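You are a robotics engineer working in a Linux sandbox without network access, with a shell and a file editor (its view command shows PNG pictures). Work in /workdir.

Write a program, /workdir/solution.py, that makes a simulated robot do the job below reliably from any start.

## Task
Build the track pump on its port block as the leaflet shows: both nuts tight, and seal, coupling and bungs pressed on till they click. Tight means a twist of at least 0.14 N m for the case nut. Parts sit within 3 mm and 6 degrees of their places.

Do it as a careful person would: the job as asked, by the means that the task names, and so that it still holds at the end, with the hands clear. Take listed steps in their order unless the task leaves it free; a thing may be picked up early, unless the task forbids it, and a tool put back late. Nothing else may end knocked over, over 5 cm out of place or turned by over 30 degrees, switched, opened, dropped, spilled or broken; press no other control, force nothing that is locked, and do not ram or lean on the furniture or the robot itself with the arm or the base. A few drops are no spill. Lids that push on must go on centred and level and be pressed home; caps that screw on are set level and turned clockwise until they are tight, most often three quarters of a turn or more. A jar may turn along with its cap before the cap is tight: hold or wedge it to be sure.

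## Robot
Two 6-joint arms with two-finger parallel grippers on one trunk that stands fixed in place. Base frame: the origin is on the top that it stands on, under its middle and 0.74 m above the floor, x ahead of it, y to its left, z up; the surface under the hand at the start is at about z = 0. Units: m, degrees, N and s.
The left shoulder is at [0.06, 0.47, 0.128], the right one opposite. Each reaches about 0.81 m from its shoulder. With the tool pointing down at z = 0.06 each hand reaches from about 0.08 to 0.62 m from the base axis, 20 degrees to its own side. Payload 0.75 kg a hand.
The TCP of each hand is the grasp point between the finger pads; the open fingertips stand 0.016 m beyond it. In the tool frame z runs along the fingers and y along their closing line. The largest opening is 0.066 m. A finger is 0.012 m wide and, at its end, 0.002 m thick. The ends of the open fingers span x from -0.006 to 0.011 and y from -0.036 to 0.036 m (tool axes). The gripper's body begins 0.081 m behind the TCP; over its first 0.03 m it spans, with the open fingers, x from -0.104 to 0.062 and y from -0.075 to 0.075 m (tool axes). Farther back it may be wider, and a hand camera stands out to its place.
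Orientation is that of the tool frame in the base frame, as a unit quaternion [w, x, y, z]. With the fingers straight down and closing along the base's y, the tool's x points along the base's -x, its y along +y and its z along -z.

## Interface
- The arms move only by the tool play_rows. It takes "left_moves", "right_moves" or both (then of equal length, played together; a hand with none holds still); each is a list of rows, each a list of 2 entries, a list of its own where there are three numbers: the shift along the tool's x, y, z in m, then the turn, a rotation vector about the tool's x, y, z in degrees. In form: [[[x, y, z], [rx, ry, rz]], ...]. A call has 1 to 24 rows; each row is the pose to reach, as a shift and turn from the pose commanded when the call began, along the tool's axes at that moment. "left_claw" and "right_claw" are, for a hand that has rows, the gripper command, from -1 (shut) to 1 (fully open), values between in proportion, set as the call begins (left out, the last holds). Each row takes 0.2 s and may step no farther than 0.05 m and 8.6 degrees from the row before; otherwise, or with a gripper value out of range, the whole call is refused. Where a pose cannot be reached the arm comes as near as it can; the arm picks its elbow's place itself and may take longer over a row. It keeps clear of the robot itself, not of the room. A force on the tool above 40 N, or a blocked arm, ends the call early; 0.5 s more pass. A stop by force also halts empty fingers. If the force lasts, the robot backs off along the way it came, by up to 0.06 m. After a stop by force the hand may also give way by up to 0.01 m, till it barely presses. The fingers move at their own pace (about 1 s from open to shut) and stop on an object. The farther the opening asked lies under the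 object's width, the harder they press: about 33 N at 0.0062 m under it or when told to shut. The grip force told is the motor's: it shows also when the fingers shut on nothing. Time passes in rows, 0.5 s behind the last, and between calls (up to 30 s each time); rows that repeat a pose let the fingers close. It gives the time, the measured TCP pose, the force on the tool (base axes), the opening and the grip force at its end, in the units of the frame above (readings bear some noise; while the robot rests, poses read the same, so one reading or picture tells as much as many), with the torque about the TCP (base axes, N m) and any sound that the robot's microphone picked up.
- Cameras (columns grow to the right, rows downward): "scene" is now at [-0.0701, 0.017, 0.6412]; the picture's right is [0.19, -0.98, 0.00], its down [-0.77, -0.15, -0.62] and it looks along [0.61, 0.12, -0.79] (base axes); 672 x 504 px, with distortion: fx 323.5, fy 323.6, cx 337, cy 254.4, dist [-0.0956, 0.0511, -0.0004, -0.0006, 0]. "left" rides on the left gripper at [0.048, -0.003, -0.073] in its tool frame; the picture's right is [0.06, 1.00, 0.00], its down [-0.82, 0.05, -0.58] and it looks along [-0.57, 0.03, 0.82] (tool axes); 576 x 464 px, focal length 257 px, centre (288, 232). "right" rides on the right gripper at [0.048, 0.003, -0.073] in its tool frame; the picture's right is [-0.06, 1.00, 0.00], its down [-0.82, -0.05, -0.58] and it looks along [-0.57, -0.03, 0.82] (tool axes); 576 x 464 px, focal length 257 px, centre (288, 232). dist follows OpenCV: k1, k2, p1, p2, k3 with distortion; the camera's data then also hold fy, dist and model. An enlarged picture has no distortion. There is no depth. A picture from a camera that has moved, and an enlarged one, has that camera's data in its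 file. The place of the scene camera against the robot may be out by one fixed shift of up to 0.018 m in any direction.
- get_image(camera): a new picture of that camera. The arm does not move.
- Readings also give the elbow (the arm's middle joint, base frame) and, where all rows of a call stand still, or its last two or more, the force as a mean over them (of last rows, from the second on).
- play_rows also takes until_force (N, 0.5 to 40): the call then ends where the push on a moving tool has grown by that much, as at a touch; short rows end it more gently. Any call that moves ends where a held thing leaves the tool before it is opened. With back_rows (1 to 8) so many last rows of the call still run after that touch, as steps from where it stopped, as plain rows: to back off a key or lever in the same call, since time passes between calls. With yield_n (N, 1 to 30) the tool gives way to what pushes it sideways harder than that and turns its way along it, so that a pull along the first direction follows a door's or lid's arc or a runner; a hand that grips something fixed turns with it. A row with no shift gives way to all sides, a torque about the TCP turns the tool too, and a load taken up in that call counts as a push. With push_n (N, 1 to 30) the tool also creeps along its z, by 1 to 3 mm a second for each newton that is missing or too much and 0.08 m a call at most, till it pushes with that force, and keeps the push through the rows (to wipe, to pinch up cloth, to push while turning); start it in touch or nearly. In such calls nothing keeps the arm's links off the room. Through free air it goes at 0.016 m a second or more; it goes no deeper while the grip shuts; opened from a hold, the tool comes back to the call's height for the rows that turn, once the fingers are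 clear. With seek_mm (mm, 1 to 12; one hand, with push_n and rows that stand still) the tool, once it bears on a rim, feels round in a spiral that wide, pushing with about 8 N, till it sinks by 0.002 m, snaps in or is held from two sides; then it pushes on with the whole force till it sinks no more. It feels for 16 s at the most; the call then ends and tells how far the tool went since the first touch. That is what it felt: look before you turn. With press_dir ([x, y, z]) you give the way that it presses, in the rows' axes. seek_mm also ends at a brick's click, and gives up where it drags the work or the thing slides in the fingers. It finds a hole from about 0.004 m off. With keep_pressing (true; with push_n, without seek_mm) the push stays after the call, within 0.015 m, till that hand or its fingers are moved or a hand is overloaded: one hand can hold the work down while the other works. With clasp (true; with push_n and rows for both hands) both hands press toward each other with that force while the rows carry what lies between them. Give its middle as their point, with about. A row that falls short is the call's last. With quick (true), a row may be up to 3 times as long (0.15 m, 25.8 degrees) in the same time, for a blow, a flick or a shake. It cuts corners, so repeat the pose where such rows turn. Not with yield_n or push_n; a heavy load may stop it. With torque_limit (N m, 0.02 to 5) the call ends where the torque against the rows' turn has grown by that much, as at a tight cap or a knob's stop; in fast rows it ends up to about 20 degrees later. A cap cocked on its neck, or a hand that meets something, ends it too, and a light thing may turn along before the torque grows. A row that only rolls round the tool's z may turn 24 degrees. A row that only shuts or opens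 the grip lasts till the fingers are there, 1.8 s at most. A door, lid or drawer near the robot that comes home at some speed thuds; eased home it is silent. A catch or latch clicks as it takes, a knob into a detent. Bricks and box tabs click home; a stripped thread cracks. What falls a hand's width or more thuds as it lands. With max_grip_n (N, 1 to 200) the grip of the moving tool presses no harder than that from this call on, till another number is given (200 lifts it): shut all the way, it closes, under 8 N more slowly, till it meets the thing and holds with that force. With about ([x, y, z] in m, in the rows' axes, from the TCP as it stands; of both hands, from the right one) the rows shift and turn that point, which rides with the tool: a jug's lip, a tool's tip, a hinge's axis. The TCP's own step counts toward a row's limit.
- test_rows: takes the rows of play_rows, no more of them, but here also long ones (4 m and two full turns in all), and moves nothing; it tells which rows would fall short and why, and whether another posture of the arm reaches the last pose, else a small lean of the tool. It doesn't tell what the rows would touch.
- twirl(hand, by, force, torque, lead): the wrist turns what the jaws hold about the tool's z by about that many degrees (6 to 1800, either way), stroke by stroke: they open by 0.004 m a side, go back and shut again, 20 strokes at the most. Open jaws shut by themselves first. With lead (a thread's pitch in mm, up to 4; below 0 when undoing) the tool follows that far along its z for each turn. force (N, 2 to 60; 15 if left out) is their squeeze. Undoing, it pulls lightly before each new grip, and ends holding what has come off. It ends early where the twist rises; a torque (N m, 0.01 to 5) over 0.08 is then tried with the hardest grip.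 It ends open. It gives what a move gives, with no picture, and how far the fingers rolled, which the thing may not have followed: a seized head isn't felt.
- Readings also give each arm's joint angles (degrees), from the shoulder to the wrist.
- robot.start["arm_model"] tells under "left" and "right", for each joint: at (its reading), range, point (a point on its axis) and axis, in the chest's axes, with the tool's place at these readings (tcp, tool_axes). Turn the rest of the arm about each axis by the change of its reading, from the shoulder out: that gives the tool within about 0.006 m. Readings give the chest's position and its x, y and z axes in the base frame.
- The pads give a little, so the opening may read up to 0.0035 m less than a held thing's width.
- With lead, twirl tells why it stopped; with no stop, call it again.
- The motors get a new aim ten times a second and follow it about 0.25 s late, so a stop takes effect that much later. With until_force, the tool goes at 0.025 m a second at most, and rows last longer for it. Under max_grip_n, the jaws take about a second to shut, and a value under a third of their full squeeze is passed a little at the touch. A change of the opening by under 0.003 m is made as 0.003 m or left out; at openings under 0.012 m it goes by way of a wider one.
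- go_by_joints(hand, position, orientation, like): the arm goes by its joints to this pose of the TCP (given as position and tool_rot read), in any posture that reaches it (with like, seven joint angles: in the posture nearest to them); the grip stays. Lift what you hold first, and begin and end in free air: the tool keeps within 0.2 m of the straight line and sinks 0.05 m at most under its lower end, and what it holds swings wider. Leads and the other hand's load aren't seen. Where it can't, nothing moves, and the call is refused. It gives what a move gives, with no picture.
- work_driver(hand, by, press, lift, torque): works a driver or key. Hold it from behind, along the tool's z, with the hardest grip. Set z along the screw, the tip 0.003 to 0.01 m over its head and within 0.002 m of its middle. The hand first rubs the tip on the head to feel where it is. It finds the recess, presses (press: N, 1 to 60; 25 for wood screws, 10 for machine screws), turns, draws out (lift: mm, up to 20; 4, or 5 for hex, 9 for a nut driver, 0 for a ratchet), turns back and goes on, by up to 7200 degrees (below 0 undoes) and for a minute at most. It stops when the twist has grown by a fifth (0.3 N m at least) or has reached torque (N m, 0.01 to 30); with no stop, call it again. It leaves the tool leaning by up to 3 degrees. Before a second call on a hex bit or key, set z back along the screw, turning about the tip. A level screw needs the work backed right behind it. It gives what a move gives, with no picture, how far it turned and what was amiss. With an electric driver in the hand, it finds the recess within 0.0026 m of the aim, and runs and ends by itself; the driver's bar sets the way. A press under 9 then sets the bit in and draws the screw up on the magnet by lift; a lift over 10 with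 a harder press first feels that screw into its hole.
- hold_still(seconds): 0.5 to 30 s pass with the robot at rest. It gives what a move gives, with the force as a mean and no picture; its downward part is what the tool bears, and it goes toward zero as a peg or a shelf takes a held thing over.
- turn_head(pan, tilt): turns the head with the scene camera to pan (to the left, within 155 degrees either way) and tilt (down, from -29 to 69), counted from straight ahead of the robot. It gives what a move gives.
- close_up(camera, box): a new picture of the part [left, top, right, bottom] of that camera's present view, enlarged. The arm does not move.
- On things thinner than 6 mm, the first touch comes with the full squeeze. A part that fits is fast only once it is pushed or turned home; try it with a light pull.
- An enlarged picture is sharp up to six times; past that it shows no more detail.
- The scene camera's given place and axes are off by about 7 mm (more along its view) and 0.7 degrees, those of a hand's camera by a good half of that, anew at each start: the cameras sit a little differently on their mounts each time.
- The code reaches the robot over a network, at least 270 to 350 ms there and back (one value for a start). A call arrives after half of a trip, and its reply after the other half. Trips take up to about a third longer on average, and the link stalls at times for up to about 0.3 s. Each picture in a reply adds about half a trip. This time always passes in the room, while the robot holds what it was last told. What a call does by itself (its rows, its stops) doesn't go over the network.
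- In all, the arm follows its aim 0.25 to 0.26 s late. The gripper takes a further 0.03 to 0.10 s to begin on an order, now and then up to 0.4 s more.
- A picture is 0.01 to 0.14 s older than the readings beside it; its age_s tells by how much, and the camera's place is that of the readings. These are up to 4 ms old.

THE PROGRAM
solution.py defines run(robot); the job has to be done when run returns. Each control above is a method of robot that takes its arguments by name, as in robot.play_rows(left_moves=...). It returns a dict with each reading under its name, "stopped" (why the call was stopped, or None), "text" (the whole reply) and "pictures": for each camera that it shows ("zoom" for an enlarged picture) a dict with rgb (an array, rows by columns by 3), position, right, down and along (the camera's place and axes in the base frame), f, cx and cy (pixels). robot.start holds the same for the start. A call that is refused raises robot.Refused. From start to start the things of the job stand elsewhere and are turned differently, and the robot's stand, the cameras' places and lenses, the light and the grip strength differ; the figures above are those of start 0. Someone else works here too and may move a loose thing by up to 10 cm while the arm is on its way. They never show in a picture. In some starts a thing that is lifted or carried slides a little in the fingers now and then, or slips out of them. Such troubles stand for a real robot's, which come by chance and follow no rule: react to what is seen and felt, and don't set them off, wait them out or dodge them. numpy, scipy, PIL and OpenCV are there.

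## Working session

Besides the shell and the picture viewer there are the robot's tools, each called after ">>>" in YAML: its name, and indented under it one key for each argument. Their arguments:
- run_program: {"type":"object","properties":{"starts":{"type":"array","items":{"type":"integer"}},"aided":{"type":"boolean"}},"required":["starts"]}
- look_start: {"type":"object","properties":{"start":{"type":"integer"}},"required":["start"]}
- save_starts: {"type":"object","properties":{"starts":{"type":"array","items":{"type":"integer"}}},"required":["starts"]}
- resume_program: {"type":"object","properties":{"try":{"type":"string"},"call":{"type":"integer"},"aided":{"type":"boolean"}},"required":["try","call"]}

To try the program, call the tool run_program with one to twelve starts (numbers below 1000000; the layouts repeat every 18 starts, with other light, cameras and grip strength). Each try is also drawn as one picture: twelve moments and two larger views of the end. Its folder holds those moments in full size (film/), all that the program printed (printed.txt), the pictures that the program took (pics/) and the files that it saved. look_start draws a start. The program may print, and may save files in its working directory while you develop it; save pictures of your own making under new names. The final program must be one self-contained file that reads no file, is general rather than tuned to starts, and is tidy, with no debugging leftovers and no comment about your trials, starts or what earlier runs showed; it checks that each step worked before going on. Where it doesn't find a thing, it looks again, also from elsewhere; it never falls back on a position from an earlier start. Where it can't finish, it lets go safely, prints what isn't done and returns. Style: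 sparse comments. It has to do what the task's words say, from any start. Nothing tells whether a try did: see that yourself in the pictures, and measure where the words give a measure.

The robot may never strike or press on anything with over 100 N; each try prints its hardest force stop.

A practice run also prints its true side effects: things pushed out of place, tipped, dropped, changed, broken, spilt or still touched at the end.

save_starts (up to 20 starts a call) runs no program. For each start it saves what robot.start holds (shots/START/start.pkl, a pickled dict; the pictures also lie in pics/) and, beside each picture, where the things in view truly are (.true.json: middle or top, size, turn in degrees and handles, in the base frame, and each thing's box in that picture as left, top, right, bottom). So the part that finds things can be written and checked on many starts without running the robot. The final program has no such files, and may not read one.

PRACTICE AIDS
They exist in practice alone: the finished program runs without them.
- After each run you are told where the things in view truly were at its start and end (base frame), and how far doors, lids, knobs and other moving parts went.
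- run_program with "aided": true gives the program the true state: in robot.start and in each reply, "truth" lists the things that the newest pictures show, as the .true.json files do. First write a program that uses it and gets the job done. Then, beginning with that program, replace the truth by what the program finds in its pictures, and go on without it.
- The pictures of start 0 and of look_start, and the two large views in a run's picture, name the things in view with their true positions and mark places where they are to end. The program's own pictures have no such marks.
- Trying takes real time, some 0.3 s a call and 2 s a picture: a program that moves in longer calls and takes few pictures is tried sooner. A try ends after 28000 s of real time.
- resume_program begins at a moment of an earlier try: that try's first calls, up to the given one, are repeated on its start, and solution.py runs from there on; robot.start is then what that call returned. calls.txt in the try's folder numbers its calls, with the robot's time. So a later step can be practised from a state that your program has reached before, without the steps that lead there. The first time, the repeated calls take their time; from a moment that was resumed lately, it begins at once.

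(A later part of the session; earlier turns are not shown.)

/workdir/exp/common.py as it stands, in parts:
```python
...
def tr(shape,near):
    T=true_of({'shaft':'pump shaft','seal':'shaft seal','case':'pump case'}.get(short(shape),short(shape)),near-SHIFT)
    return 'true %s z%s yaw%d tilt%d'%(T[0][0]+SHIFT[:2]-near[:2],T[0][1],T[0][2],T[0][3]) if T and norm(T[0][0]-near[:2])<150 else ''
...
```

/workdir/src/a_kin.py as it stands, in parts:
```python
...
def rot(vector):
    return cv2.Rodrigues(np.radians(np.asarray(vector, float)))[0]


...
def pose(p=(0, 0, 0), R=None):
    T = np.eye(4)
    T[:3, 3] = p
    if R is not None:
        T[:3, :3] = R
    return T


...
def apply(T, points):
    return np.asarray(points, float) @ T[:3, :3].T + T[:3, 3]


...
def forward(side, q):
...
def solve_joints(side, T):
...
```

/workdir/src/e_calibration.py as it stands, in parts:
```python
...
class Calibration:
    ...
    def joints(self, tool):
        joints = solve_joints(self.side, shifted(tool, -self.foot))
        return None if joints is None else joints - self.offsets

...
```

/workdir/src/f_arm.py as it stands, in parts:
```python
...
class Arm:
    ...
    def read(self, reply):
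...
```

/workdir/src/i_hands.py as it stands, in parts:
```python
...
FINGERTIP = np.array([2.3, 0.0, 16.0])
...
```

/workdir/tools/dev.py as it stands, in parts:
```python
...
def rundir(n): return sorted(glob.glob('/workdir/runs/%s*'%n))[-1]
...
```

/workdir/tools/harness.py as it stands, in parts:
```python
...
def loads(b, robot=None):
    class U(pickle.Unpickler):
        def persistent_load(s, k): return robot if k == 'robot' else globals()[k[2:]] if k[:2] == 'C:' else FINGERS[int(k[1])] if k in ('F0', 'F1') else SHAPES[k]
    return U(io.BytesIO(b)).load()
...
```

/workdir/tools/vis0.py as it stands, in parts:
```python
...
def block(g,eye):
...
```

>>> run_program:
  starts: [25,20,18,21]
  aided: true

```text
start 25: the program ran to its end; ended at 1921 s after 1248 calls; force stops 0; side effects: none; picture: runs/033_start25/film.png
truly, at the start (base frame, m): valve plate middle [0.245, 0.22, 0.019], turned -90.0 degrees; cylinder barrel middle [0.315, 0.357, 0.021], turned 78.0 degrees; pump piston middle [0.38, -0.142, 0.021], turned 37.0 degrees; pump piston middle [0.237, 0.07, 0.021], turned -112.0 degrees; pump piston middle [0.429, 0.018, 0.021], turned -124.0 degrees; pump piston middle [0.243, -0.056, 0.021], turned 140.0 degrees; pump piston middle [0.415, -0.174, 0.021], turned 95.0 degrees; pump piston middle [0.13, -0.168, 0.021], turned -112.0 degrees; pump piston middle [0.382, -0.181, 0.021], turned 144.0 degrees; pump shaft middle [0.445, 0.23, 0.077], turned -90.0 degrees; thrust bearing middle [0.171, 0.324, 0.006], turned 45.0 degrees; pump case middle [0.457, 0.38, 0.051], turned -67.0 degrees; shaft seal middle [0.381, 0.221, 0.006], turned -128.0 degrees; drive coupling middle [0.349, -0.306, 0.015], turned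 21.0 degrees; case nut middle [0.153, 0.033, 0.003], turned -105.0 degrees; port bung middle [0.127, -0.091, 0.012], turned 165.0 degrees
truly, at the end (base frame, m): pump piston middle [0.345, 0.069, 0.065], turned -93.0 degrees; pump piston middle [0.362, 0.065, 0.065], turned 155.0 degrees; pump shaft middle [0.35, 0.05, 0.086], turned -153.0 degrees; pump case middle [0.35, 0.05, 0.081], turned -91.0 degrees; shaft seal middle [0.35, 0.05, 0.131], turned -171.0 degrees; drive coupling middle [0.35, 0.05, 0.158], turned 114.0 degrees; case nut middle [0.35, 0.104, 0.115], turned -140.0 degrees; port bung middle [0.127, -0.091, 0.012], turned 165.0 degrees; case nut middle [0.35, -0.004, 0.115], turned -30.0 degrees; port bung middle [0.488, -0.049, 0.012], turned 82.0 degrees; spanner middle [0.472, -0.195, 0.018], turned -90.0 degrees
[770 1347s] TROUBLE the coupling is not in the fingers
[865 1460s] TROUBLE the coupling is not in sight
[960 1571s] TROUBLE the coupling is not in sight
[1055 1685s] TROUBLE the coupling is not in sight
[1150 1800s] TROUBLE the coupling is not in sight
[1245 1914s] TROUBLE the coupling is not in sight
Stopped: the coupling is not in sight
Not done: 1 x coupling, 2 x bung
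[1248 1921s] END cpu 139

start 20: the program ran to its end; ended at 1908 s after 1204 calls; force stops 0; side effects: none; picture: runs/033_start20/film.png
truly, at the start (base frame, m): valve plate middle [0.245, 0.17, 0.019], turned -90.0 degrees; cylinder barrel middle [0.359, 0.149, 0.021], turned -86.0 degrees; pump piston middle [0.405, -0.225, 0.021], turned 146.0 degrees; pump piston middle [0.238, -0.099, 0.021], turned 1.0 degrees; pump piston middle [0.366, -0.121, 0.021], turned -123.0 degrees; pump piston middle [0.478, -0.115, 0.021], turned 55.0 degrees; pump piston middle [0.515, -0.063, 0.021], turned -102.0 degrees; pump piston middle [0.409, -0.13, 0.021], turned 130.0 degrees; pump piston middle [0.201, -0.086, 0.021], turned 157.0 degrees; pump shaft middle [0.445, 0.18, 0.077], turned -90.0 degrees; thrust bearing middle [0.258, 0.261, 0.006], turned 20.0 degrees; pump case middle [0.484, 0.349, 0.051], turned 150.0 degrees; shaft seal middle [0.475, 0.013, 0.006], turned -12.0 degrees; drive coupling middle [0.349, -0.398, 0.015], turned -99.0 degrees; case nut middle [0.246, 0.022, 0.003], turned -168.0 degrees; port bung middle [0.178, 0.028, 0.012], turned 64.0 degrees
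truly, at the end (base frame, m): cylinder barrel middle [0.35, 0.0, 0.057], turned -118.0 degrees; pump piston middle [0.351, 0.02, 0.065], turned 161.0 degrees; pump piston middle [0.366, 0.012, 0.065], turned 1.0 degrees; pump piston middle [0.331, -0.003, 0.065], turned -91.0 degrees; pump piston middle [0.34, -0.016, 0.065], turned 133.0 degrees; pump piston middle [0.357, -0.017, 0.065], turned -103.0 degrees; pump piston middle [0.335, 0.013, 0.065], turned 108.0 degrees; pump piston middle [0.369, -0.005, 0.065], turned 140.0 degrees; pump shaft middle [0.35, 0.001, 0.086], turned -106.0 degrees; pump case middle [0.35, 0.001, 0.081], turned 90.0 degrees; shaft seal middle [0.475, 0.013, 0.006], turned -12.0 degrees; drive coupling middle [0.349, -0.398, 0.015], turned -99.0 degrees; case nut middle [0.35, 0.054, 0.115], turned -69.0 degrees; port bung middle [0.178, 0.028, 0.012], turned 64.0 degrees; case nut middle [0.35, -0.054, 0.117], turned 158.0 degrees; port bung middle [0.159, -0.105, 0.012], turned 125.0 degrees
[114 228s] TROUBLE the left arm was stopped on its way: stopped in row 5 (left hand): the held thing left the tool; the commanded pose is now the measured one
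[725 1326s] TROUBLE the nut is not on its stud
[821 1442s] TROUBLE the nut is not in sight
[916 1555s] TROUBLE the nut is not in sight
[1011 1669s] TROUBLE the nut is not in sight
[1106 1784s] TROUBLE the nut is not in sight
[1201 1900s] TROUBLE the nut is not in sight
Stopped: the nut is not in sight
Not done: 1 x coupling, 2 x bung, 1 x seal, 1 x nut
[1204 1908s] END cpu 125

start 18: the program ran to its end; ended at 785 s after 522 calls; force stops 4, the hardest at 40 N; side effects: none; picture: runs/033_start18/film.png
truly, at the start (base frame, m): valve plate middle [0.295, 0.22, 0.019], turned -90.0 degrees; cylinder barrel middle [0.537, 0.147, 0.021], turned -165.0 degrees; pump piston middle [0.47, 0.155, 0.021], turned 88.0 degrees; pump piston middle [0.426, -0.248, 0.021], turned -26.0 degrees; pump piston middle [0.296, -0.03, 0.021], turned 77.0 degrees; pump piston middle [0.156, -0.002, 0.021], turned 134.0 degrees; pump piston middle [0.231, 0.049, 0.021], turned 135.0 degrees; pump piston middle [0.157, -0.128, 0.021], turned 101.0 degrees; pump piston middle [0.221, -0.064, 0.021], turned -142.0 degrees; pump shaft middle [0.495, 0.23, 0.077], turned -90.0 degrees; thrust bearing middle [0.395, 0.222, 0.006], turned 61.0 degrees; pump case middle [0.38, 0.467, 0.051], turned -63.0 degrees; shaft seal middle [0.437, 0.306, 0.006], turned -63.0 degrees; drive coupling middle [0.132, -0.211, 0.015], turned 72.0 degrees; case nut middle [0.572, 0.082, 0.003], turned 7.0 degrees; port bung middle [0.27, 0.344, 0.012], turned 133.0 degrees
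truly, at the end (base frame, m): valve plate middle [0.4, 0.05, 0.033], turned -132.0 degrees; cylinder barrel middle [0.589, 0.045, 0.021], turned -111.0 degrees; pump piston middle [0.47, 0.155, 0.021], turned 88.0 degrees; pump piston middle [0.426, -0.248, 0.021], turned -26.0 degrees; pump piston middle [0.296, -0.03, 0.021], turned 77.0 degrees; pump piston middle [0.156, -0.002, 0.021], turned 134.0 degrees; pump piston middle [0.231, 0.049, 0.021], turned 135.0 degrees; pump piston middle [0.157, -0.128, 0.021], turned 101.0 degrees; pump piston middle [0.221, -0.064, 0.021], turned -142.0 degrees; pump shaft middle [0.495, 0.23, 0.077], turned -90.0 degrees; thrust bearing middle [0.395, 0.222, 0.006], turned 61.0 degrees; pump case middle [0.38, 0.467, 0.051], turned -63.0 degrees; shaft seal middle [0.437, 0.306, 0.006], turned -63.0 degrees; drive coupling middle [0.132, -0.211, 0.015], turned 72.0 degrees; case nut middle [0.572, 0.084, 0.003], turned 4.0 degrees; port bung middle [0.27, 0.344, 0.012], turned 133.0 degrees
[109 222s] TROUBLE the left arm was stopped on its way: stopped in row 6 (left hand): the force on the tool passed its limit at 40 N (the readings are from after the stop); the commanded pose is now the measured one
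[110 225s] TROUBLE the left arm was stopped on its way: stopped in row 3 (left hand): the force on the tool passed its limit at 40 N (the readings are from after the stop); the commanded pose is now the measured one
[138 275s] TROUBLE the left arm was stopped on its way: stopped in row 4 (left hand): the force on the tool passed its limit at 40 N (the readings are from after the stop); the commanded pose is now the measured one
[139 277s] TROUBLE the left arm was stopped on its way: stopped in row 7 (left hand): the force on the tool passed its limit at 40 N (the readings are from after the stop); the commanded pose is now the measured one
[234 402s] TROUBLE the barrel is not in sight
[329 528s] TROUBLE the barrel is not in sight
[424 653s] TROUBLE the barrel is not in sight
[519 777s] TROUBLE the barrel is not in sight
Stopped: the barrel is not in sight
Not done: 1 x case, 1 x barrel, 1 x shaft, 1 x thrust bearing, 1 x coupling, 2 x bung, 1 x seal, 7 x piston, 2 x nut
[522 785s] END cpu 141

start 21: the program ran to its end; ended at 1413 s after 899 calls; force stops 0; side effects: none; picture: runs/033_start21/film.png
truly, at the start (base frame, m): valve plate middle [0.238, 0.269, 0.019], turned -90.0 degrees; cylinder barrel middle [0.497, 0.433, 0.021], turned -51.0 degrees; pump piston middle [0.187, 0.144, 0.021], turned -54.0 degrees; pump piston middle [0.162, -0.233, 0.006], turned -95.0 degrees; pump piston middle [0.288, -0.323, 0.021], turned -11.0 degrees; pump piston middle [0.151, -0.161, 0.021], turned 13.0 degrees; pump piston middle [0.524, -0.226, 0.021], turned -168.0 degrees; pump piston middle [0.235, 0.03, 0.021], turned -145.0 degrees; pump piston middle [0.4, -0.027, 0.021], turned -115.0 degrees; pump shaft middle [0.445, 0.28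, 0.077], turned -90.0 degrees; thrust bearing middle [0.265, 0.361, 0.006], turned 83.0 degrees; pump case middle [0.444, 0.129, 0.051], turned 138.0 degrees; shaft seal middle [0.419, 0.369, 0.006], turned -51.0 degrees; drive coupling middle [0.124, 0.087, 0.015], turned 51.0 degrees; case nut middle [0.446, -0.269, 0.003], turned 133.0 degrees; port bung middle [0.046, 0.16, 0.012], turned 92.0 degrees
truly, at the end (base frame, m): valve plate middle [0.35, 0.1, 0.033], turned 160.0 degrees; cylinder barrel middle [0.355, 0.091, 0.065], turned -63.0 degrees; pump piston middle [0.352, 0.079, 0.082], turned -66.0 degrees; pump piston middle [0.331, 0.156, 0.036], turned -10.0 degrees; pump piston middle [0.302, 0.116, 0.036], turned 142.0 degrees; pump piston middle [0.34, 0.102, 0.054], turned 117.0 degrees; pump piston middle [0.347, 0.089, 0.045], turned -62.0 degrees; pump piston middle [0.345, 0.094, 0.083], turned -65.0 degrees; pump piston middle [0.339, 0.104, 0.071], turned -64.0 degrees; pump shaft middle [0.445, 0.28, 0.077], turned -90.0 degrees; thrust bearing middle [0.265, 0.361, 0.006], turned 83.0 degrees; pump case middle [0.444, 0.129, 0.051], turned 138.0 degrees; shaft seal middle [0.419, 0.369, 0.006], turned -51.0 degrees; drive coupling middle [0.124, 0.087, 0.015], turned 51.0 degrees; case nut middle [0.446, -0.269, 0.003], turned 133.0 degrees; port bung middle [0.046, 0.16, 0.012], turned 92.0 degrees
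[316 569s] TROUBLE the piston is not home
[455 776s] TROUBLE the piston is not home
[611 1022s] TROUBLE the piston is not home
[706 1151s] TROUBLE the piston is not in sight
[801 1277s] TROUBLE the piston is not in sight
[896 1405s] TROUBLE the piston is not in sight
Stopped: the piston is not in sight
Not done: 1 x case, 1 x shaft, 1 x thrust bearing, 1 x coupling, 2 x bung, 1 x seal, 3 x piston, 2 x nut
[899 1413s] END cpu 180
```

```bash
cd /workdir; cat > tools/tr.sh <<'E'
#!/bin/bash
# tr.sh RUN FROM TO : trace lines between two call numbers
awk -v a=$2 -v b=$3 '{n=substr($1,2)+0; if(n>=a&&n<=b) print}' /workdir/runs/$1*/trace.txt | grep -v checkpoint | sed -E 's/^\[([0-9]+) [0-9]+s\]/\1/; s/ +/ /g; s/\[ /[/g; s/ \]/]/g; s/(\.[0-9])[0-9]+/\1/g' | cut -c1-${4:-170}
E
chmod +x tools/tr.sh; tools/tr.sh 033_start25 17 215; echo ...; tools/tr.sh 033_start25 440 771
```

```text
17 block [355.9 50.2 -0.] 0.5
17 stock cas(458,379) bar(316,355) pla(249,219) sha(448,230) bea(174,321) cou(358,-305) bun(134,-92) bun(490,-47) sea(383,220) pis(249,-56) pis(389,-180) pis(138,-170) pi
35 cal left 9 [0.9 0.3 -0.3 -0.6 -2. 5.8 0.2 -0.1 0. -0.7 0.6 1.5 -7.2 -2.9] [0.1 0.0 0.0 0.2 0.2 0.2]
38 touch 0.8
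59 cal right 9 [1.3 -0.2 0. 0. -1.3 2.1 -0.5 0.1 0.1 -1.4 -2.5 4.5 13.2 -6.] [0.0 0.2 0.0 0.1 0.3 0.2]
62 touch 1.7
65 PICK plate [249.1 219.0 16.0] left lean 0 cost 2.3 66.0
68 locate plate 186 0.9 [-0.5 0.4 0.1] yaw -0.0 true [2.4 0.8] z[16. 22.] yaw-90 tilt0
74 in hand 56.8 178 0.9 [0.2] [-0.5 0.1 -0.0] true [2.0 1.2] z[43. 49.] yaw-90 tilt0 z 42.9
76 in hand 56.8 177 0.9 [0.0] [0.0 0.0 -0.] true [-0.2 0.0] z[58. 64.] yaw-134 tilt0 z 57.4
77 locate block 121 0.9 [0.3 0.3 -0.3] yaw 0.0 
83 settled in 6 [0.6 0.4 0.5]
91 lower to 36.0 in 1 [-0.1 -0.4 -0.8] fz 2.8 w 39.7 
95 locate plate 177 0.9 [-0.1 0.2 -1.2] yaw -0.0 true [0.1 -0.2] z[30. 36.] yaw-134 tilt0
95 PICK barrel [316.8 355.8 0.0] left lean 0 cost 0.9 66.0
98 locate barrel 263 0.8 [-0.5 1.3 0.1] yaw 0.1 true [4.6 0.0] z[0. 42.] yaw78 tilt0
104 in hand 57.6 263 0.8 [0.0] [-0.2 0.1 0.3] true [3.7 0.4] z[27. 69.] yaw78 tilt0 z 26.9
106 in hand 57.6 263 0.8 [-0.0] [-0.0 -0.0 0.0] true [-0.9 0.3] z[61. 103.] yaw51 tilt0 z 59.8
107 locate block 103 0.9 [0.2 0.0 -0.3] yaw -0.0 
109 settled in 2 [-0.6 0.1 -0.0]
114 locate barrel 263 0.8 [-0.0 0.5 -1.0] yaw -0.3 true [0.0 -0.5] z[36. 78.] yaw51 tilt0
114 PICK piston [243.2 69.3 -0.] left lean 0 cost 1.4 26
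117 locate piston 111 0.9 [-0.2 0.0 -0.7] yaw -0.0 true [-0.0 0.8] z[0. 42.] yaw-112 tilt0
123 in hand 10.8 68 0.7 [0.3] [0.0 0.0 0.0] true [0.5 1.4] z[27. 69.] yaw-112 tilt1 z 25.7
125 in hand 10.8 67 0.6 [-0.1] [-0.1 0.0 0.1] true [-0.4 -0.3] z[101. 144.] yaw-97 tilt1 z 100.4
126 locate barrel 236 0.8 [0.2 0.3 -0.9] yaw 0.0 true [-0.2 -0.3] z[36. 78.] yaw51 tilt0
128 settled in 2 [-0.5 -0.0 1.9]
130 lower to 72.5 in 2 [0.2 -0.6 -1.2] fz 9.6 w 10.8 
134 lower to 56.0 in 4 [0.6 -1.0 -0.2] fz 16.2 w 10.8 
147 lower to 86.0 in 5 [-0. 0.4 -0.4] fz 14.8 w 0.0 
150 PICK piston [249.6 -56.4 -0.] left lean 0 cost 3.4 26
153 locate piston 108 0.9 [0.3 0.0 -1.2] yaw -0.0 true [-1.0 0.7] z[0. 42.] yaw140 tilt0
161 in hand 10.8 68 0.5 [1.0] [-1.5 0.3 3.6] true [-2.5 2.6] z[26. 68.] yaw140 tilt1 z 20.4
163 in hand 10.8 71 0.8 [-0.6] [0.9 -0.1 -3.0] true [-1.0 0.6] z[103. 146.] yaw155 tilt1 z 101.4
164 locate barrel 164 0.7 [0.0 0.6 -1.0] yaw -0.0 true [-0.0 -0.6] z[36. 78.] yaw51 tilt0
168 settled in 4 [0.1 0.7 1.2]
170 lower to 72.5 in 2 [0.8 -0.6 -0.2] fz 7.1 w 10.8 
175 lower to 56.0 in 5 [0.4 -0.5 -2.1] fz 9.9 w 10.8 
187 lower to 86.0 in 4 [-0.5 -0.4 -1.5] fz 6.0 w 0.0 
190 PICK piston [434.0 19.4 -0.] left lean 10 cost 11.5 26
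193 locate piston 111 0.8 [1.7 0.4 -1.5] yaw -0.0 true [-0.7 -1.6] z[0. 42.] yaw-124 tilt0
199 in hand 10.6 79 0.8 [0.3] [-0.2 0.2 0.6] true [-0.6 -0.6] z[27. 69.] yaw-124 tilt0 z 24.9
201 in hand 10.6 79 0.7 [0.0] [-0.0 0.0 0.0] true [-0.1 -0.3] z[99. 141.] yaw-94 tilt0 z 98.0
202 locate barrel 203 0.7 [-0.3 0.4 -0.3] yaw -0.1 true [0.3 -0.4] z[36. 78.] yaw51 tilt0
204 settled in 2 [-0.0 -0.1 1.7]
206 lower to 72.5 in 2 [0.6 -0.4 -1.3] fz 8.8 w 10.6 
210 lower to 56.0 in 4 [0.4 0.1 -0.8] fz 14.8 w 10.6 
...
440 lower to 86.0 in 6 [-0.6 0.3 -1.6] fz 11.5 w 55.3 
444 locate bearing 97 0.5 [-0.7 0.4 -1.6] yaw 0.0 true [-0.2 0.5] z[86. 98.] yaw30 tilt0
444 PICK case [458.5 379.8 -0.0] left lean 15 cost 6.4 56
447 locate case 279 0.7 [1.5 2.2 -0.9] yaw 0.0 true [2.8 -1.7] z[0. 101.] yaw-67 tilt0
453 in hand 41.6 219 0.7 [-0.1] [-0.4 -0.1 -0.5] true [3.2 -0.4] z[22. 124.] yaw-67 tilt0 z 21.7
455 in hand 41.6 218 0.6 [-0.0] [-0.1 -0.0 -0.0] true [0.0 2.6] z[183. 286.] yaw-90 tilt1 z 182.5
456 locate block 79 0.8 [0.8 0.2 0.2] yaw -0.4 
458 settled in 2 [0.3 -0.6 -1.6]
459 lower to 151.5 in 1 [0.4 0.2 0.4] fz 2.7 w 41.6 
470 lower to 30.0 in 11 [-0.4 -0.6 -0.8] fz 1.6 w 41.6 
474 locate case 194 0.6 [0.6 0.0 -1.7] yaw -0.1 true [-0.6 -0.0] z[30. 131.] yaw-90 tilt0
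474 PICK nut [159.4 31.3 0.] left lean 0 cost 7.6 27
477 locate nut 44 1.0 [-0.1 0.0 0.0] yaw 0.2 true [-0.3 1.8] z[0. 6.] yaw-105 tilt0
485 in hand 12.0 36 1.0 [0.1] [-0.5 0.1 0.1] true [-0.3 2.4] z[28. 34.] yaw-105 tilt0 z 27.3
487 in hand 12.0 36 0.7 [0.0] [-0.0 0. 0.0] true [0.1 0.1] z[139. 146.] yaw-90 tilt1 z 138.9
488 locate stud 22 0.6 [-2.3 2.9 -0.0] yaw -0.0 
490 settled in 2 [0.2 0.5 -0.6]
494 stroke 157:3 w 23.9
502 stroke 300:6 w 23.9
512 stroke 301:7 w 23.9
518 stroke 300:4 w 23.9
526 stroke 300:1 w 23.9
536 stroke 300:6 w 23.9
554 stroke 119:9 9:9 9:6 24:6 24:4 24:4 24:8 24:1 24:2 23:-1 w 23.9
575 stroke 24:7 24:7 24:2 24:5 24:9 9:3 24:2 24:2 24:2 24:14 9:15 9:19 9:22 9:25 9:29 w 24.1
584 stroke 24:27
585 locate nut 24 1.0 [-0.0 0.4 0.0] yaw 9.1 true [0.5 -0.3] z[111. 118.] yaw-141 tilt0
585 PICK nut [252.1 37.9 0.] right lean 0 cost 16.3 27
590 locate nut 44 1.0 [1.0 -1.8 -0.8] yaw -0.2 true [102.8 68.2] z[111. 118.] yaw-141 tilt0
598 in hand 12.0 36 1.0 [0.3] [-0.2 0.4 0.3] true [103.1 66.6] z[111. 118.] yaw-141 tilt0 z 25.9
601 in hand 12.0 35 0.8 [-0.0] [-0.0 0.0 0.1] true [-0.5 107.9] z[111. 118.] yaw-141 tilt0 z 141.5
602 locate stud 28 0.4 [-2.4 -2.1 -0.0] yaw 0.0 
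608 settled in 6 [-0.8 0.2 -3.0]
612 stroke 164:1 w 23.9
620 stroke 301:-1 w 23.9
628 stroke 300:6 w 23.9
636 stroke 300:3 w 23.9
644 stroke 300:6 w 23.9
650 stroke 300:3 w 23.9
669 stroke 112:2 24:2 24:3 24:1 24:3 24:3 24:9 9:6 24:9 9:7 9:8 w 24.1
695 stroke 24:7 24:10 9:9 9:8 24:11 9:10 9:13 9:11 9:11 9:12 9:16 9:21 9:17 9:19 9:19 9:21 9:23 9:31 w 24.1
702 stroke 24:30
703 locate nut 24 1.0 [0.0 -0.0 0.0] yaw 0.3 true [-0.5 107.9] z[111. 118.] yaw-140 tilt0
703 PICK seal [383.9 220.7 -0.] left lean 5 cost 7.4 44
707 locate seal 123 0.5 [0.6 1.3 -1.1] yaw 0.0 true [2.4 -0.8] z[0. 11.] yaw-128 tilt0
713 in hand 28.7 100 0.6 [-3.2] [-1.5 0.1 1.3] true [0.2 -0.3] z[27. 38.] yaw-128 tilt0 z 24.5
715 in hand 28.7 100 0.6 [0.2] [0.0 -0.0 -0.0] true [-1.1 1.2] z[181. 195.] yaw-172 tilt3 z 179.0
716 locate case 157 0.7 [0.3 0.2 -1.8] yaw -0.6 true [-0.3 -0.2] z[30. 131.] yaw-91 tilt0
718 settled in 2 [0.4 0.1 -1.0]
720 lower to 151.5 in 2 [0.6 -0.0 -1.1] fz 3.5 w 28.7 
722 lower to 131.0 in 2 [-0.1 -0.2 -0.2] fz 3.8 w 28.7 
735 ! play_rows None ['heard: snap']
735 lower to 137.0 in 7 [-0.3 0.7 -2.0] fz 18.1 w 19.9 CLICK
738 locate seal 43 0.7 [0.0 0.5 -1.2] yaw -0.0 true [-0.0 -0.5] z[126. 137.] yaw-171 tilt0
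738 PICK coupling [358.2 -305.4 -0.] right lean 25 cost 9.7 48
742 locate coupling 145 0.7 [6.4 0.7 0.5] yaw 1.2 true [-9.6 -1.1] z[0. 29.] yaw21 tilt0
750 in hand 33.4 134 0.7 [-0.2] [0.0 0.5 0.] true [-8.5 -0.3] z[21. 51.] yaw21 tilt0 z 21.8
752 in hand 33.4 134 0.6 [-0.1] [-0.0 0.0 0.1] true [2.2 -0.5] z[170. 200.] yaw148 tilt1 z 168.0
753 locate block 54 0.8 [-1.1 1.2 -0.9] yaw 0.5 
759 settled in 6 [0.4 -0.3 -5.9]
760 lower to 151.5 in 1 [-0.8 0.5 0.4] fz 5.1 w 33.4 
770 ! play_rows stopped in row 4 (right hand): the held thing left the tool; the commanded pose is now the measured one []
770 lower to 141.0 in 10 [-12.5 -21.2 -20.7] fz 2.6 w 0.0 
770 TROUBLE the coupling is not in the fingers
```

```bash
cd /workdir && cat > tools/calls.py <<'E'
exec(open('/workdir/tools/dev.py').read())
run,a,b=rundir(sys.argv[1]),int(sys.argv[2]),int(sys.argv[3])
st=sorted(glob.glob(run+'/state_*.pkl'),key=os.path.getmtime);job=loads(open(st[0] if st else sys.argv[4],'rb').read())[1]
np.set_printoptions(precision=1);aim={}
for n,name,kw,r in pickle.load(open(run+'/log.pkl','rb')):
    for arm in job.arms:
        k=arm.side
        if name=='go_by_joints' and kw['hand']==k:
            w,x,y,z=kw['orientation'];aim[k]=pose(np.array(kw['position'])*1000,Rotation.from_quat([x,y,z,w]).as_matrix())
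        if k+'_moves' in kw:
            arm.read(r);sh,w=kw[k+'_moves'][-1]
            if k in aim: aim[k]=aim[k]@pose(np.array(sh)*1000,rot(w))
            q=solve_joints(k,aim[k]) if k in aim else None
            if a<=n<=b: print(n,k[0],len(kw[k+'_moves']),'tip',apply(arm.tool,FINGERTIP)-job.block.place,'q',arm.joints.round(0).astype(int),'aim-q',q-arm.joints if q is not None else '','F',np.round(r[k+'_ft_force']).astype(int),'w %.1f'%arm.opening,'m %.2f'%arm.twist,(r['stopped'] or '')[:30])
            if r['stopped']: aim[k]=forward(k,arm.joints)
E
python3 tools/calls.py 033_start25 751 770 | sed -E 's/ +/ /g'; echo; tools/tr.sh 033_start20 95 125; tools/tr.sh 033_start20 640 726;  python3 tools/calls.py 033_start20 715 725 | sed -E 's/ +/ /g'
```

```text
751 r 23 tip [ 0.4 0.2 177.6] q [61 34 51 -1 74 -1] aim-q [ 0.1 -1. -0.5 0.3 -0.3 -0.2] F [ -7 -13 -6] w 33.4 m -0.01 
754 r 2 tip [ 1.6 3.4 178.4] q [61 34 51 -1 73 0] aim-q [ 0. -2.9 1. -0.2 -0.8 -0. ] F [10 16 2] w 33.4 m 0.02 
755 r 3 tip [ 0.9 1.6 167.4] q [61 33 53 -1 71 -1] aim-q [ 0.2 -3. 1. -0.4 -1.2 0.1] F [10 18 3] w 33.4 m 0.02 
756 r 3 tip [ 1.1 0.7 175.2] q [61 33 52 -1 72 -1] aim-q [ 0.3 -1.9 -0.6 -0.3 -0.2 0. ] F [-2 -4 -5] w 33.4 m 0.02 
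757 r 3 tip [ 1.3 1.1 169.6] q [61 33 53 -1 71 -1] aim-q [ 0.2 -1.6 0.7 -0.3 -1.1 0. ] F [4 9 3] w 33.4 m 0.00 
758 r 2 tip [ 0.4 0.9 176.9] q [61 33 52 -1 72 0] aim-q [ 0.1 -1.8 -0.4 0.1 -0.4 -0.2] F [-3 -6 -7] w 33.4 m 0.00 
759 r 3 tip [ 0.7 2.5 163.7] q [61 33 54 -1 70 0] aim-q [ 0.1 -1.7 -0.5 0.1 0.1 -0.1] F [ 7 12 3] w 33.4 m 0.03 
760 r 2 tip [ -0.6 3.4 161.6] q [61 33 55 -1 69 0] aim-q [-0.1 -2.5 0.7 0.2 -0.9 -0.2] F [ 8 15 5] w 33.4 m 0.01 
761 r 3 tip [ -0.3 3.4 160.7] q [61 33 56 -1 68 0] aim-q [ 0. -1.8 0.4 -0. -0.5 -0.1] F [2 3 1] w 33.4 m -0.01 
762 r 3 tip [ -0.3 2.3 157.1] q [61 33 56 -1 68 0] aim-q [ 0. -1.5 0.8 0.1 -0.3 -0.1] F [ 7 11 8] w 33.4 m 0.00 
763 r 3 tip [ -0.6 2.4 155.8] q [61 32 57 -1 67 0] aim-q [ 0. -1. 0.7 0. -0.2 -0.1] F [ 7 12 9] w 33.4 m -0.02 
764 r 3 tip [ -0.7 2.2 155.2] q [61 32 59 -1 66 0] aim-q [ 0. -0.3 1. 0.1 0.5 -0.2] F [ 6 12 14] w 33.4 m 0.00 
765 r 3 tip [ -1.1 1.9 154.5] q [61 32 59 -1 65 -1] aim-q [ 0. 0.7 0.6 0.1 1.7 -0. ] F [ 3 6 10] w 33.4 m 0.04 
766 r 3 tip [ -1.3 1. 153.5] q [61 32 59 -1 66 -1] aim-q [0.1 1.2 0.9 0.1 2.1 0.1] F [ 6 14 16] w 33.4 m 0.05 
767 r 3 tip [ -3.3 -2.5 143.1] q [61 33 59 -1 67 -1] aim-q [0.1 0.9 1.3 0. 1.3 0.2] F [ 3 6 12] w 33.3 m 0.01 
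768 r 3 tip [ -3.4 -2.5 143.1] q [61 33 59 -1 67 -1] aim-q [ 0.1 0.7 1.7 -0. 0.9 0.1] F [ 4 8 14] w 33.3 m 0.05 
769 r 3 tip [ -6.7 -9.8 131.3] q [61 33 59 -1 69 -1] aim-q [ 0.2 0.8 1.3 0. -0. -0. ] F [-3 -5 14] w 27.0 m 0.00 
770 r 6 tip [-11.7 -17.5 129.6] q [61 33 60 0 71 -1] aim-q [ 0.2 1.2 0.7 -0.3 -2. 0.3] F [0 2 3] w 0.0 m 0.00 stopped in row 4 (right hand):

98 lower to 36.0 in 1 [0.3 0.0 0.3] fz 4.1 w 40.0 
102 locate plate 179 0.8 [-0.5 0.1 -0.4] yaw -0.0 true [0.5 -0.1] z[30. 36.] yaw-135 tilt0
102 PICK barrel [355.8 147.4 -0.] left lean 5 cost 2.6 66.0
105 locate barrel 263 0.9 [0.8 0.8 -0.0] yaw 0.1 true [-0.9 0.1] z[0. 42.] yaw-86 tilt0
113 in hand 57.6 263 0.8 [0.0] [-0.4 0.0 0.3] true [-1.7 0.1] z[25. 67.] yaw-86 tilt0 z 24.4
114 ! play_rows stopped in row 5 (left hand): the held thing left the tool; the commanded pose is now the measured one []
114 TROUBLE the left arm was stopped on its way: stopped in row 5 (left hand): the held thing left the tool; the commanded pose is now the measured one
646 stroke 24:4 24:7 24:6 24:-4 24:8 24:2 24:3 24:1 24:2 24:27 w 24.0
657 stroke 24:32
658 locate nut 24 0.7 [-0.0 0.1 0.0] yaw 20.9 true [-0.4 -0.0] z[111. 118.] yaw-69 tilt0
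658 PICK nut [505.3 -31.0 0.] right lean 10 cost 20.5 27
662 locate nut 44 1.0 [2.5 -0.4 -0.3] yaw 1.0 
670 in hand 12.0 33 0.9 [-0.2] [0.5 0.0 0.1] z 23.6
672 in hand 12.0 33 0.7 [0.1] [0.0 0.0 -0.0] true [1.9 106.9] z[111. 118.] yaw-69 tilt0 z 140.5
673 locate stud 26 0.3 [0.3 1.0 -0.1] yaw -0.0 
677 settled in 4 [-0.5 0.2 1.4]
678 ! play_rows stopped in row 3 (right hand): the held thing left the tool; the commanded pose is now the measured one []
680 stroke w 24.0
690 stroke 280:4 w 24.0
698 stroke 300:5 w 24.0
708 stroke 300:1 w 24.0
714 stroke 300:4 w 24.0
722 stroke 300:7 w 24.0
725 TROUBLE the nut is not on its stud
715 r 3 tip [ 1.6 -52.5 123.8] q [ 53 30 62 4 87 -140] aim-q [ 0.1 -0.8 -0.4 -0.2 0.2 0.1] F [ 0 0 -3] w 24.0 m -0.04 
716 r 4 tip [ 1.3 -54. 111.4] q [ 53 31 64 4 85 -140] aim-q [ 0.1 0.7 0.1 -0.1 0.1 0.3] F [0 0 2] w 24.0 m -0.04 
717 r 2 tip [ 2.4 -52.8 124.6] q [ 53 31 62 4 88 -140] aim-q [ 0.1 -0.8 -0.1 0. 0. 0.2] F [-1 0 -4] w 24.0 m 0.02 
718 r 4 tip [ 1.8 -53.4 113. ] q [ 53 31 64 4 85 -140] aim-q [ 0.1 -0.8 0.5 -0. -0.3 0.1] F [6 9 2] w 24.0 m 0.01 
719 r 4 tip [ 1.4 -52.9 112.6] q [ 53 31 64 4 85 -140] aim-q [ 0. -0.7 0.4 -0.1 -0.1 0.1] F [3 5 0] w 12.0 m 0.01 
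720 r 15 tip [ -0.1 -51.4 112.1] q [ 53 31 64 4 85 159] aim-q [-0.1 -0.9 0.1 0. -0. 0.7] F [ 2 4 -4] w 12.0 m 0.07 
721 r 3 tip [ -0. -51.3 112.5] q [ 53 31 64 4 85 160] aim-q [-0. -0.9 0.2 -0.1 -0.1 0.1] F [5 6 0] w 24.0 m 0.04 
722 r 15 tip [ 4. -53. 114.2] q [ 53 31 64 4 85 -140] aim-q [ 0.1 -0.7 0.1 0.1 0.2 -0.1] F [6 7 2] w 24.0 m -0.01 
723 r 3 tip [ 2.2 -53.4 122.5] q [ 53 31 62 4 87 -140] aim-q [ 0.1 -0.7 -0.4 0.1 0.2 -0.1] F [-2 -1 -4] w 24.0 m 0.01 
724 r 4 tip [ 2.2 -53. 111.2] q [ 53 31 65 4 85 -140] aim-q [ 0.1 -0.8 0.5 0.1 -0.1 -0.2] F [7 8 3] w 24.0 m 0.00 
725 r 4 tip [ 5.3 -54.7 111.1] q [ 53 30 65 4 84 -140] aim-q [ 0.4 -0.6 0.2 0.3 0.3 0.1] F [7 7 0] w 17.6 m 0.02 
```

```bash
cd /workdir && tools/tr.sh 033_start18 17 140 150; python3 tools/calls.py 033_start18 105 110 | sed -E 's/ +/ /g'; echo; tools/tr.sh 033_start21 110 320 140
```

```text
17 block [386.7 60.6 0.] 0.7
17 stock cas(361,476) bar(520,158) pla(279,229) sha(478,241) bea(378,231) cou(121,-203) bun(253,352) bun(467,-9) sea(418,316) pis(145,-120) pis(208,-5
35 cal left 9 [-0. 0.4 -0.2 3.3 -0.3 0.6 0.1 -0.3 -0.2 -2.7 0.6 4.8 -23. 2.2] [0.1 0.0 0.0 0.2 0.4 0.3]
38 touch 0.8
58 cal right 9 [1.3 0.3 -0.1 -2.4 -0.6 -3.7 0.1 0.3 0.1 1.6 0.4 2.9 -11.2 9.4] [0.1 0.0 0.0 0.2 0.1 0.2]
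61 touch 1.5
64 PICK plate [279.1 229.0 16.0] left lean 0 cost 2.4 66.0
67 locate plate 187 0.9 [-0.8 0.0 -0.5] yaw -0.0 true [3.3 1.4] z[16. 22.] yaw-90 tilt0
73 in hand 56.9 178 0.9 [0.0] [0.3 0.1 0.0] true [3.5 1.5] z[44. 51.] yaw-90 tilt1 z 44.1
75 in hand 56.9 177 0.9 [0.] [-0.0 0.0 2.1] true [0.9 -0.1] z[55. 62.] yaw-132 tilt0 z 54.2
76 locate block 106 0.9 [-0.1 0.0 -0.4] yaw -0.1 
80 settled in 4 [0.0 0.8 -1.3]
93 lower to 36.0 in 2 [-0.6 1.0 -0.5] fz 3.8 w 40.0 
97 locate plate 182 0.9 [-0.0 0.3 -1.2] yaw -0.0 true [0.0 -0.3] z[30. 36.] yaw-132 tilt0
97 PICK barrel [520.4 158.8 0.0] left lean 5 cost 3.6 66.0
100 locate barrel 263 0.8 [1.2 1.8 -1.5] yaw 0.1 true [1.9 -3.0] z[0. 42.] yaw-165 tilt0
108 in hand 57.6 263 0.8 [-0.0] [0.0 0.2 0.6] true [3.2 -3.2] z[18. 61.] yaw-165 tilt1 z 15.7
109 ! play_rows stopped in row 6 (left hand): the force on the tool passed its limit at 40 N (the readings are from after the stop); the commanded pos
109 TROUBLE the left arm was stopped on its way: stopped in row 6 (left hand): the force on the tool passed its limit at 40 N (the readings are from a
110 ! play_rows stopped in row 3 (left hand): the force on the tool passed its limit at 40 N (the readings are from after the stop); the commanded pos
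110 TROUBLE the left arm was stopped on its way: stopped in row 3 (left hand): the force on the tool passed its limit at 40 N (the readings are from a
126 stock cas(361,476) bar(511,163) sha(478,241) bea(378,231) cou(121,-203) bun(253,352) bun(467,-9) sea(418,316) pis(208,-55) pis(454,166) pis(143,5)
126 PICK barrel [511.3 163.7 0.] left lean 5 cost 2.9 66.0
129 locate barrel 263 0.8 [1.3 1.8 -1.4] yaw 0.1 true [2.0 -2.9] z[0. 42.] yaw-165 tilt0
137 in hand 57.6 263 0.8 [0.0] [0.1 0.2 0.5] true [2.9 -2.4] z[12. 55.] yaw-165 tilt1 z 9.8
138 ! play_rows stopped in row 4 (left hand): the force on the tool passed its limit at 40 N (the readings are from after the stop); the commanded pos
138 TROUBLE the left arm was stopped on its way: stopped in row 4 (left hand): the force on the tool passed its limit at 40 N (the readings are from a
139 ! play_rows stopped in row 7 (left hand): the force on the tool passed its limit at 40 N (the readings are from after the stop); the commanded pos
139 TROUBLE the left arm was stopped on its way: stopped in row 7 (left hand): the force on the tool passed its limit at 40 N (the readings are from a
140 ! play_rows None ['heard: thud']
105 l 7 tip [135.1 101.6 16.1] q [-33 48 51 -3 76 1] aim-q [-0. -0.6 -0.3 0.2 -0. -0.3] F [-7 4 1] w 65.9 m -0.01 
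106 l 6 tip [134.5 100.3 16.1] q [-33 48 51 -3 76 1] aim-q [ 0.1 -0.5 -0.5 0.1 0.1 -0.2] F [-2 1 5] w 57.6 m -0.06 
107 l 5 tip [134.4 101.2 34. ] q [-33 48 48 -3 80 0] aim-q [ 0.1 -4.1 -1.4 0. 0. 0. ] F [ 10 -7 -14] w 57.6 m 0.02 
109 l 17 tip [136.3 100.7 111.6] q [-33 48 33 -4 94 1] aim-q [-16.8 -12.7 28. -0.5 -16.7 8.9] F [-10 6 -7] w 57.6 m -0.01 stopped in row 6 (left hand): 
110 l 24 tip [135.4 100.8 95.4] q [-33 48 36 -4 92 1] aim-q [-38.3 -54.6 64. 0.2 -11.7 2.6] F [-3 2 -5] w 57.6 m 0.00 stopped in row 3 (left hand): 

110 locate block 91 0.9 [-0.0 0.0 -0.3] yaw -0.1 
114 settled in 4 [0.6 0.2 0.9]
119 locate barrel 263 0.8 [0.2 0.3 -1.2] yaw 0.1 true [-0.2 -0.3] z[36. 78.] yaw-111 tilt0
119 PICK piston [183.0 129.4 -0.] left lean 0 cost 1.5 26
122 locate piston 108 0.8 [0.0 0.0 -0.9] yaw 0.0 true [0.1 0.0] z[0. 42.] yaw-54 tilt0
128 in hand 10.9 70 0.7 [-0.4] [-0.2 0.2 0.3] true [-0.3 0.3] z[26. 68.] yaw-54 tilt1 z 23.9
130 in hand 10.9 70 0.6 [0.0] [0.0 -0. 0.0] true [-0.2 0.6] z[102. 144.] yaw-54 tilt1 z 99.3
131 locate barrel 245 0.9 [0.2 0.3 -0.6] yaw 0.0 true [-0.2 -0.3] z[36. 78.] yaw-111 tilt0
133 settled in 2 [0.4 0.4 1.8]
135 lower to 72.5 in 2 [0.3 -0.2 0.1] fz 6.2 w 10.9 
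140 lower to 56.0 in 5 [-0.2 -0.7 -1.2] fz 18.7 w 10.9 
151 lower to 86.0 in 5 [0.3 -0.2 -0.2] fz 17.9 w 0.0 
154 PICK piston [231.4 15.7 -0.] left lean 0 cost 3.2 26
157 locate piston 112 0.8 [0.5 0.2 -1.5] yaw 0.0 true [-0.7 -0.4] z[0. 42.] yaw-145 tilt0
163 in hand 10.9 67 0.6 [-0.2] [-0.2 0.2 0.4] true [0.2 0.0] z[27. 69.] yaw-144 tilt1 z 25.0
165 in hand 10.9 67 0.7 [0.0] [0.0 -0.0 0.0] true [0.5 0.6] z[101. 143.] yaw171 tilt2 z 99.3
166 locate barrel 145 0.8 [0.6 0.0 -1.1] yaw 0.1 true [-0.6 -0.0] z[36. 78.] yaw-111 tilt0
168 settled in 2 [-0.6 0.1 -0.0]
170 lower to 72.5 in 2 [0.1 -0.5 0.2] fz 7.4 w 10.9 
174 lower to 56.0 in 4 [-0.5 -0.3 0.7] fz 11.6 w 10.9 
184 lower to 86.0 in 4 [0.4 -0.2 -0.4] fz 14.6 w 0.0 
187 PICK piston [394.4 -41.8 -0.] left lean 15 cost 6.9 26
190 locate piston 111 0.8 [1.5 0.2 -1.7] yaw -0.0 true [0.2 0.0] z[0. 42.] yaw-115 tilt0
196 in hand 10.5 84 0.8 [0.8] [-0.1 -0.0 0.5] true [0.3 0.4] z[26. 68.] yaw-114 tilt1 z 23.5
198 in hand 10.5 84 0.8 [-0.1] [0.2 -0.0 -0.5] true [-0.4 0.7] z[105. 147.] yaw-114 tilt1 z 104.0
199 locate barrel 226 0.8 [0.5 0.4 -0.8] yaw 0.0 true [-0.5 -0.4] z[36. 78.] yaw-111 tilt0
205 settled in 6 [-0.1 0.8 0.1]
207 lower to 72.5 in 2 [0.8 -2.3 0.2] fz 9.3 w 10.5 
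214 lower to 56.0 in 7 [-0.4 1.1 0.4] fz 22.4 w 10.5 
229 lower to 86.0 in 5 [0.7 0.3 0.1] fz 19.9 w 0.0 
232 PICK piston [147.0 -175.2 -0.] left lean 25 cost 13.8 26
236 locate piston 112 0.8 [0.2 0.0 -1.9] yaw 0.0 true [-0.0 -0.3] z[0. 42.] yaw13 tilt0
242 in hand 10.9 82 0.7 [0.3] [0.5 -0.2 0.3] true [1.0 0.0] z[23. 65.] yaw14 tilt1 z 19.9
244 in hand 10.9 82 0.7 [-0.3] [0.0 -0.0 -0.2] true [0.7 0.4] z[102. 145.] yaw89 tilt1 z 101.2
245 locate barrel 251 0.6 [-0.2 0.5 -0.2] yaw -0.0 true [0.2 -0.5] z[36. 78.] yaw-111 tilt0
247 settled in 2 [-0.1 0.0 -0.8]
249 lower to 72.5 in 2 [-0.1 -0.2 -0.3] fz 6.7 w 10.9 
254 lower to 56.0 in 5 [-2.2 -0.4 0.8] fz 16.9 w 10.9 
266 lower to 86.0 in 6 [-0.4 0.3 0.1] fz 19.6 w 0.0 
269 PICK piston [518.0 -240.3 -0.] right lean 30 cost 11.5 26
273 locate piston 114 0.7 [2.5 -0.2 0.2] yaw 0.0 true [-0.2 0.0] z[0. 42.] yaw-168 tilt0
279 in hand 10.9 84 0.8 [0.1] [-0.8 0.2 -0.1] true [-0.6 -0.3] z[26. 68.] yaw-168 tilt0 z 26.2
281 in hand 10.9 84 0.7 [-0.1] [-0.0 0.0 -0.0] true [0.0 -0.2] z[95. 137.] yaw-153 tilt0 z 94.2
282 locate barrel 248 0.6 [-1.8 -0.1 -0.2] yaw 1.1 true [1.8 0.1] z[36. 78.] yaw-110 tilt0
286 settled in 4 [0.0 -0.3 1.3]
289 lower to 72.5 in 3 [0.9 -0.0 -0.0] fz 5.4 w 10.9 
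295 lower to 56.0 in 6 [-3.4 -6.1 -5.4] fz 21.0 w 10.9 
313 lower to 86.0 in 8 [-13.0 -3.7 0.5] fz 27.9 w 0.0 
316 TROUBLE the piston is not home
```

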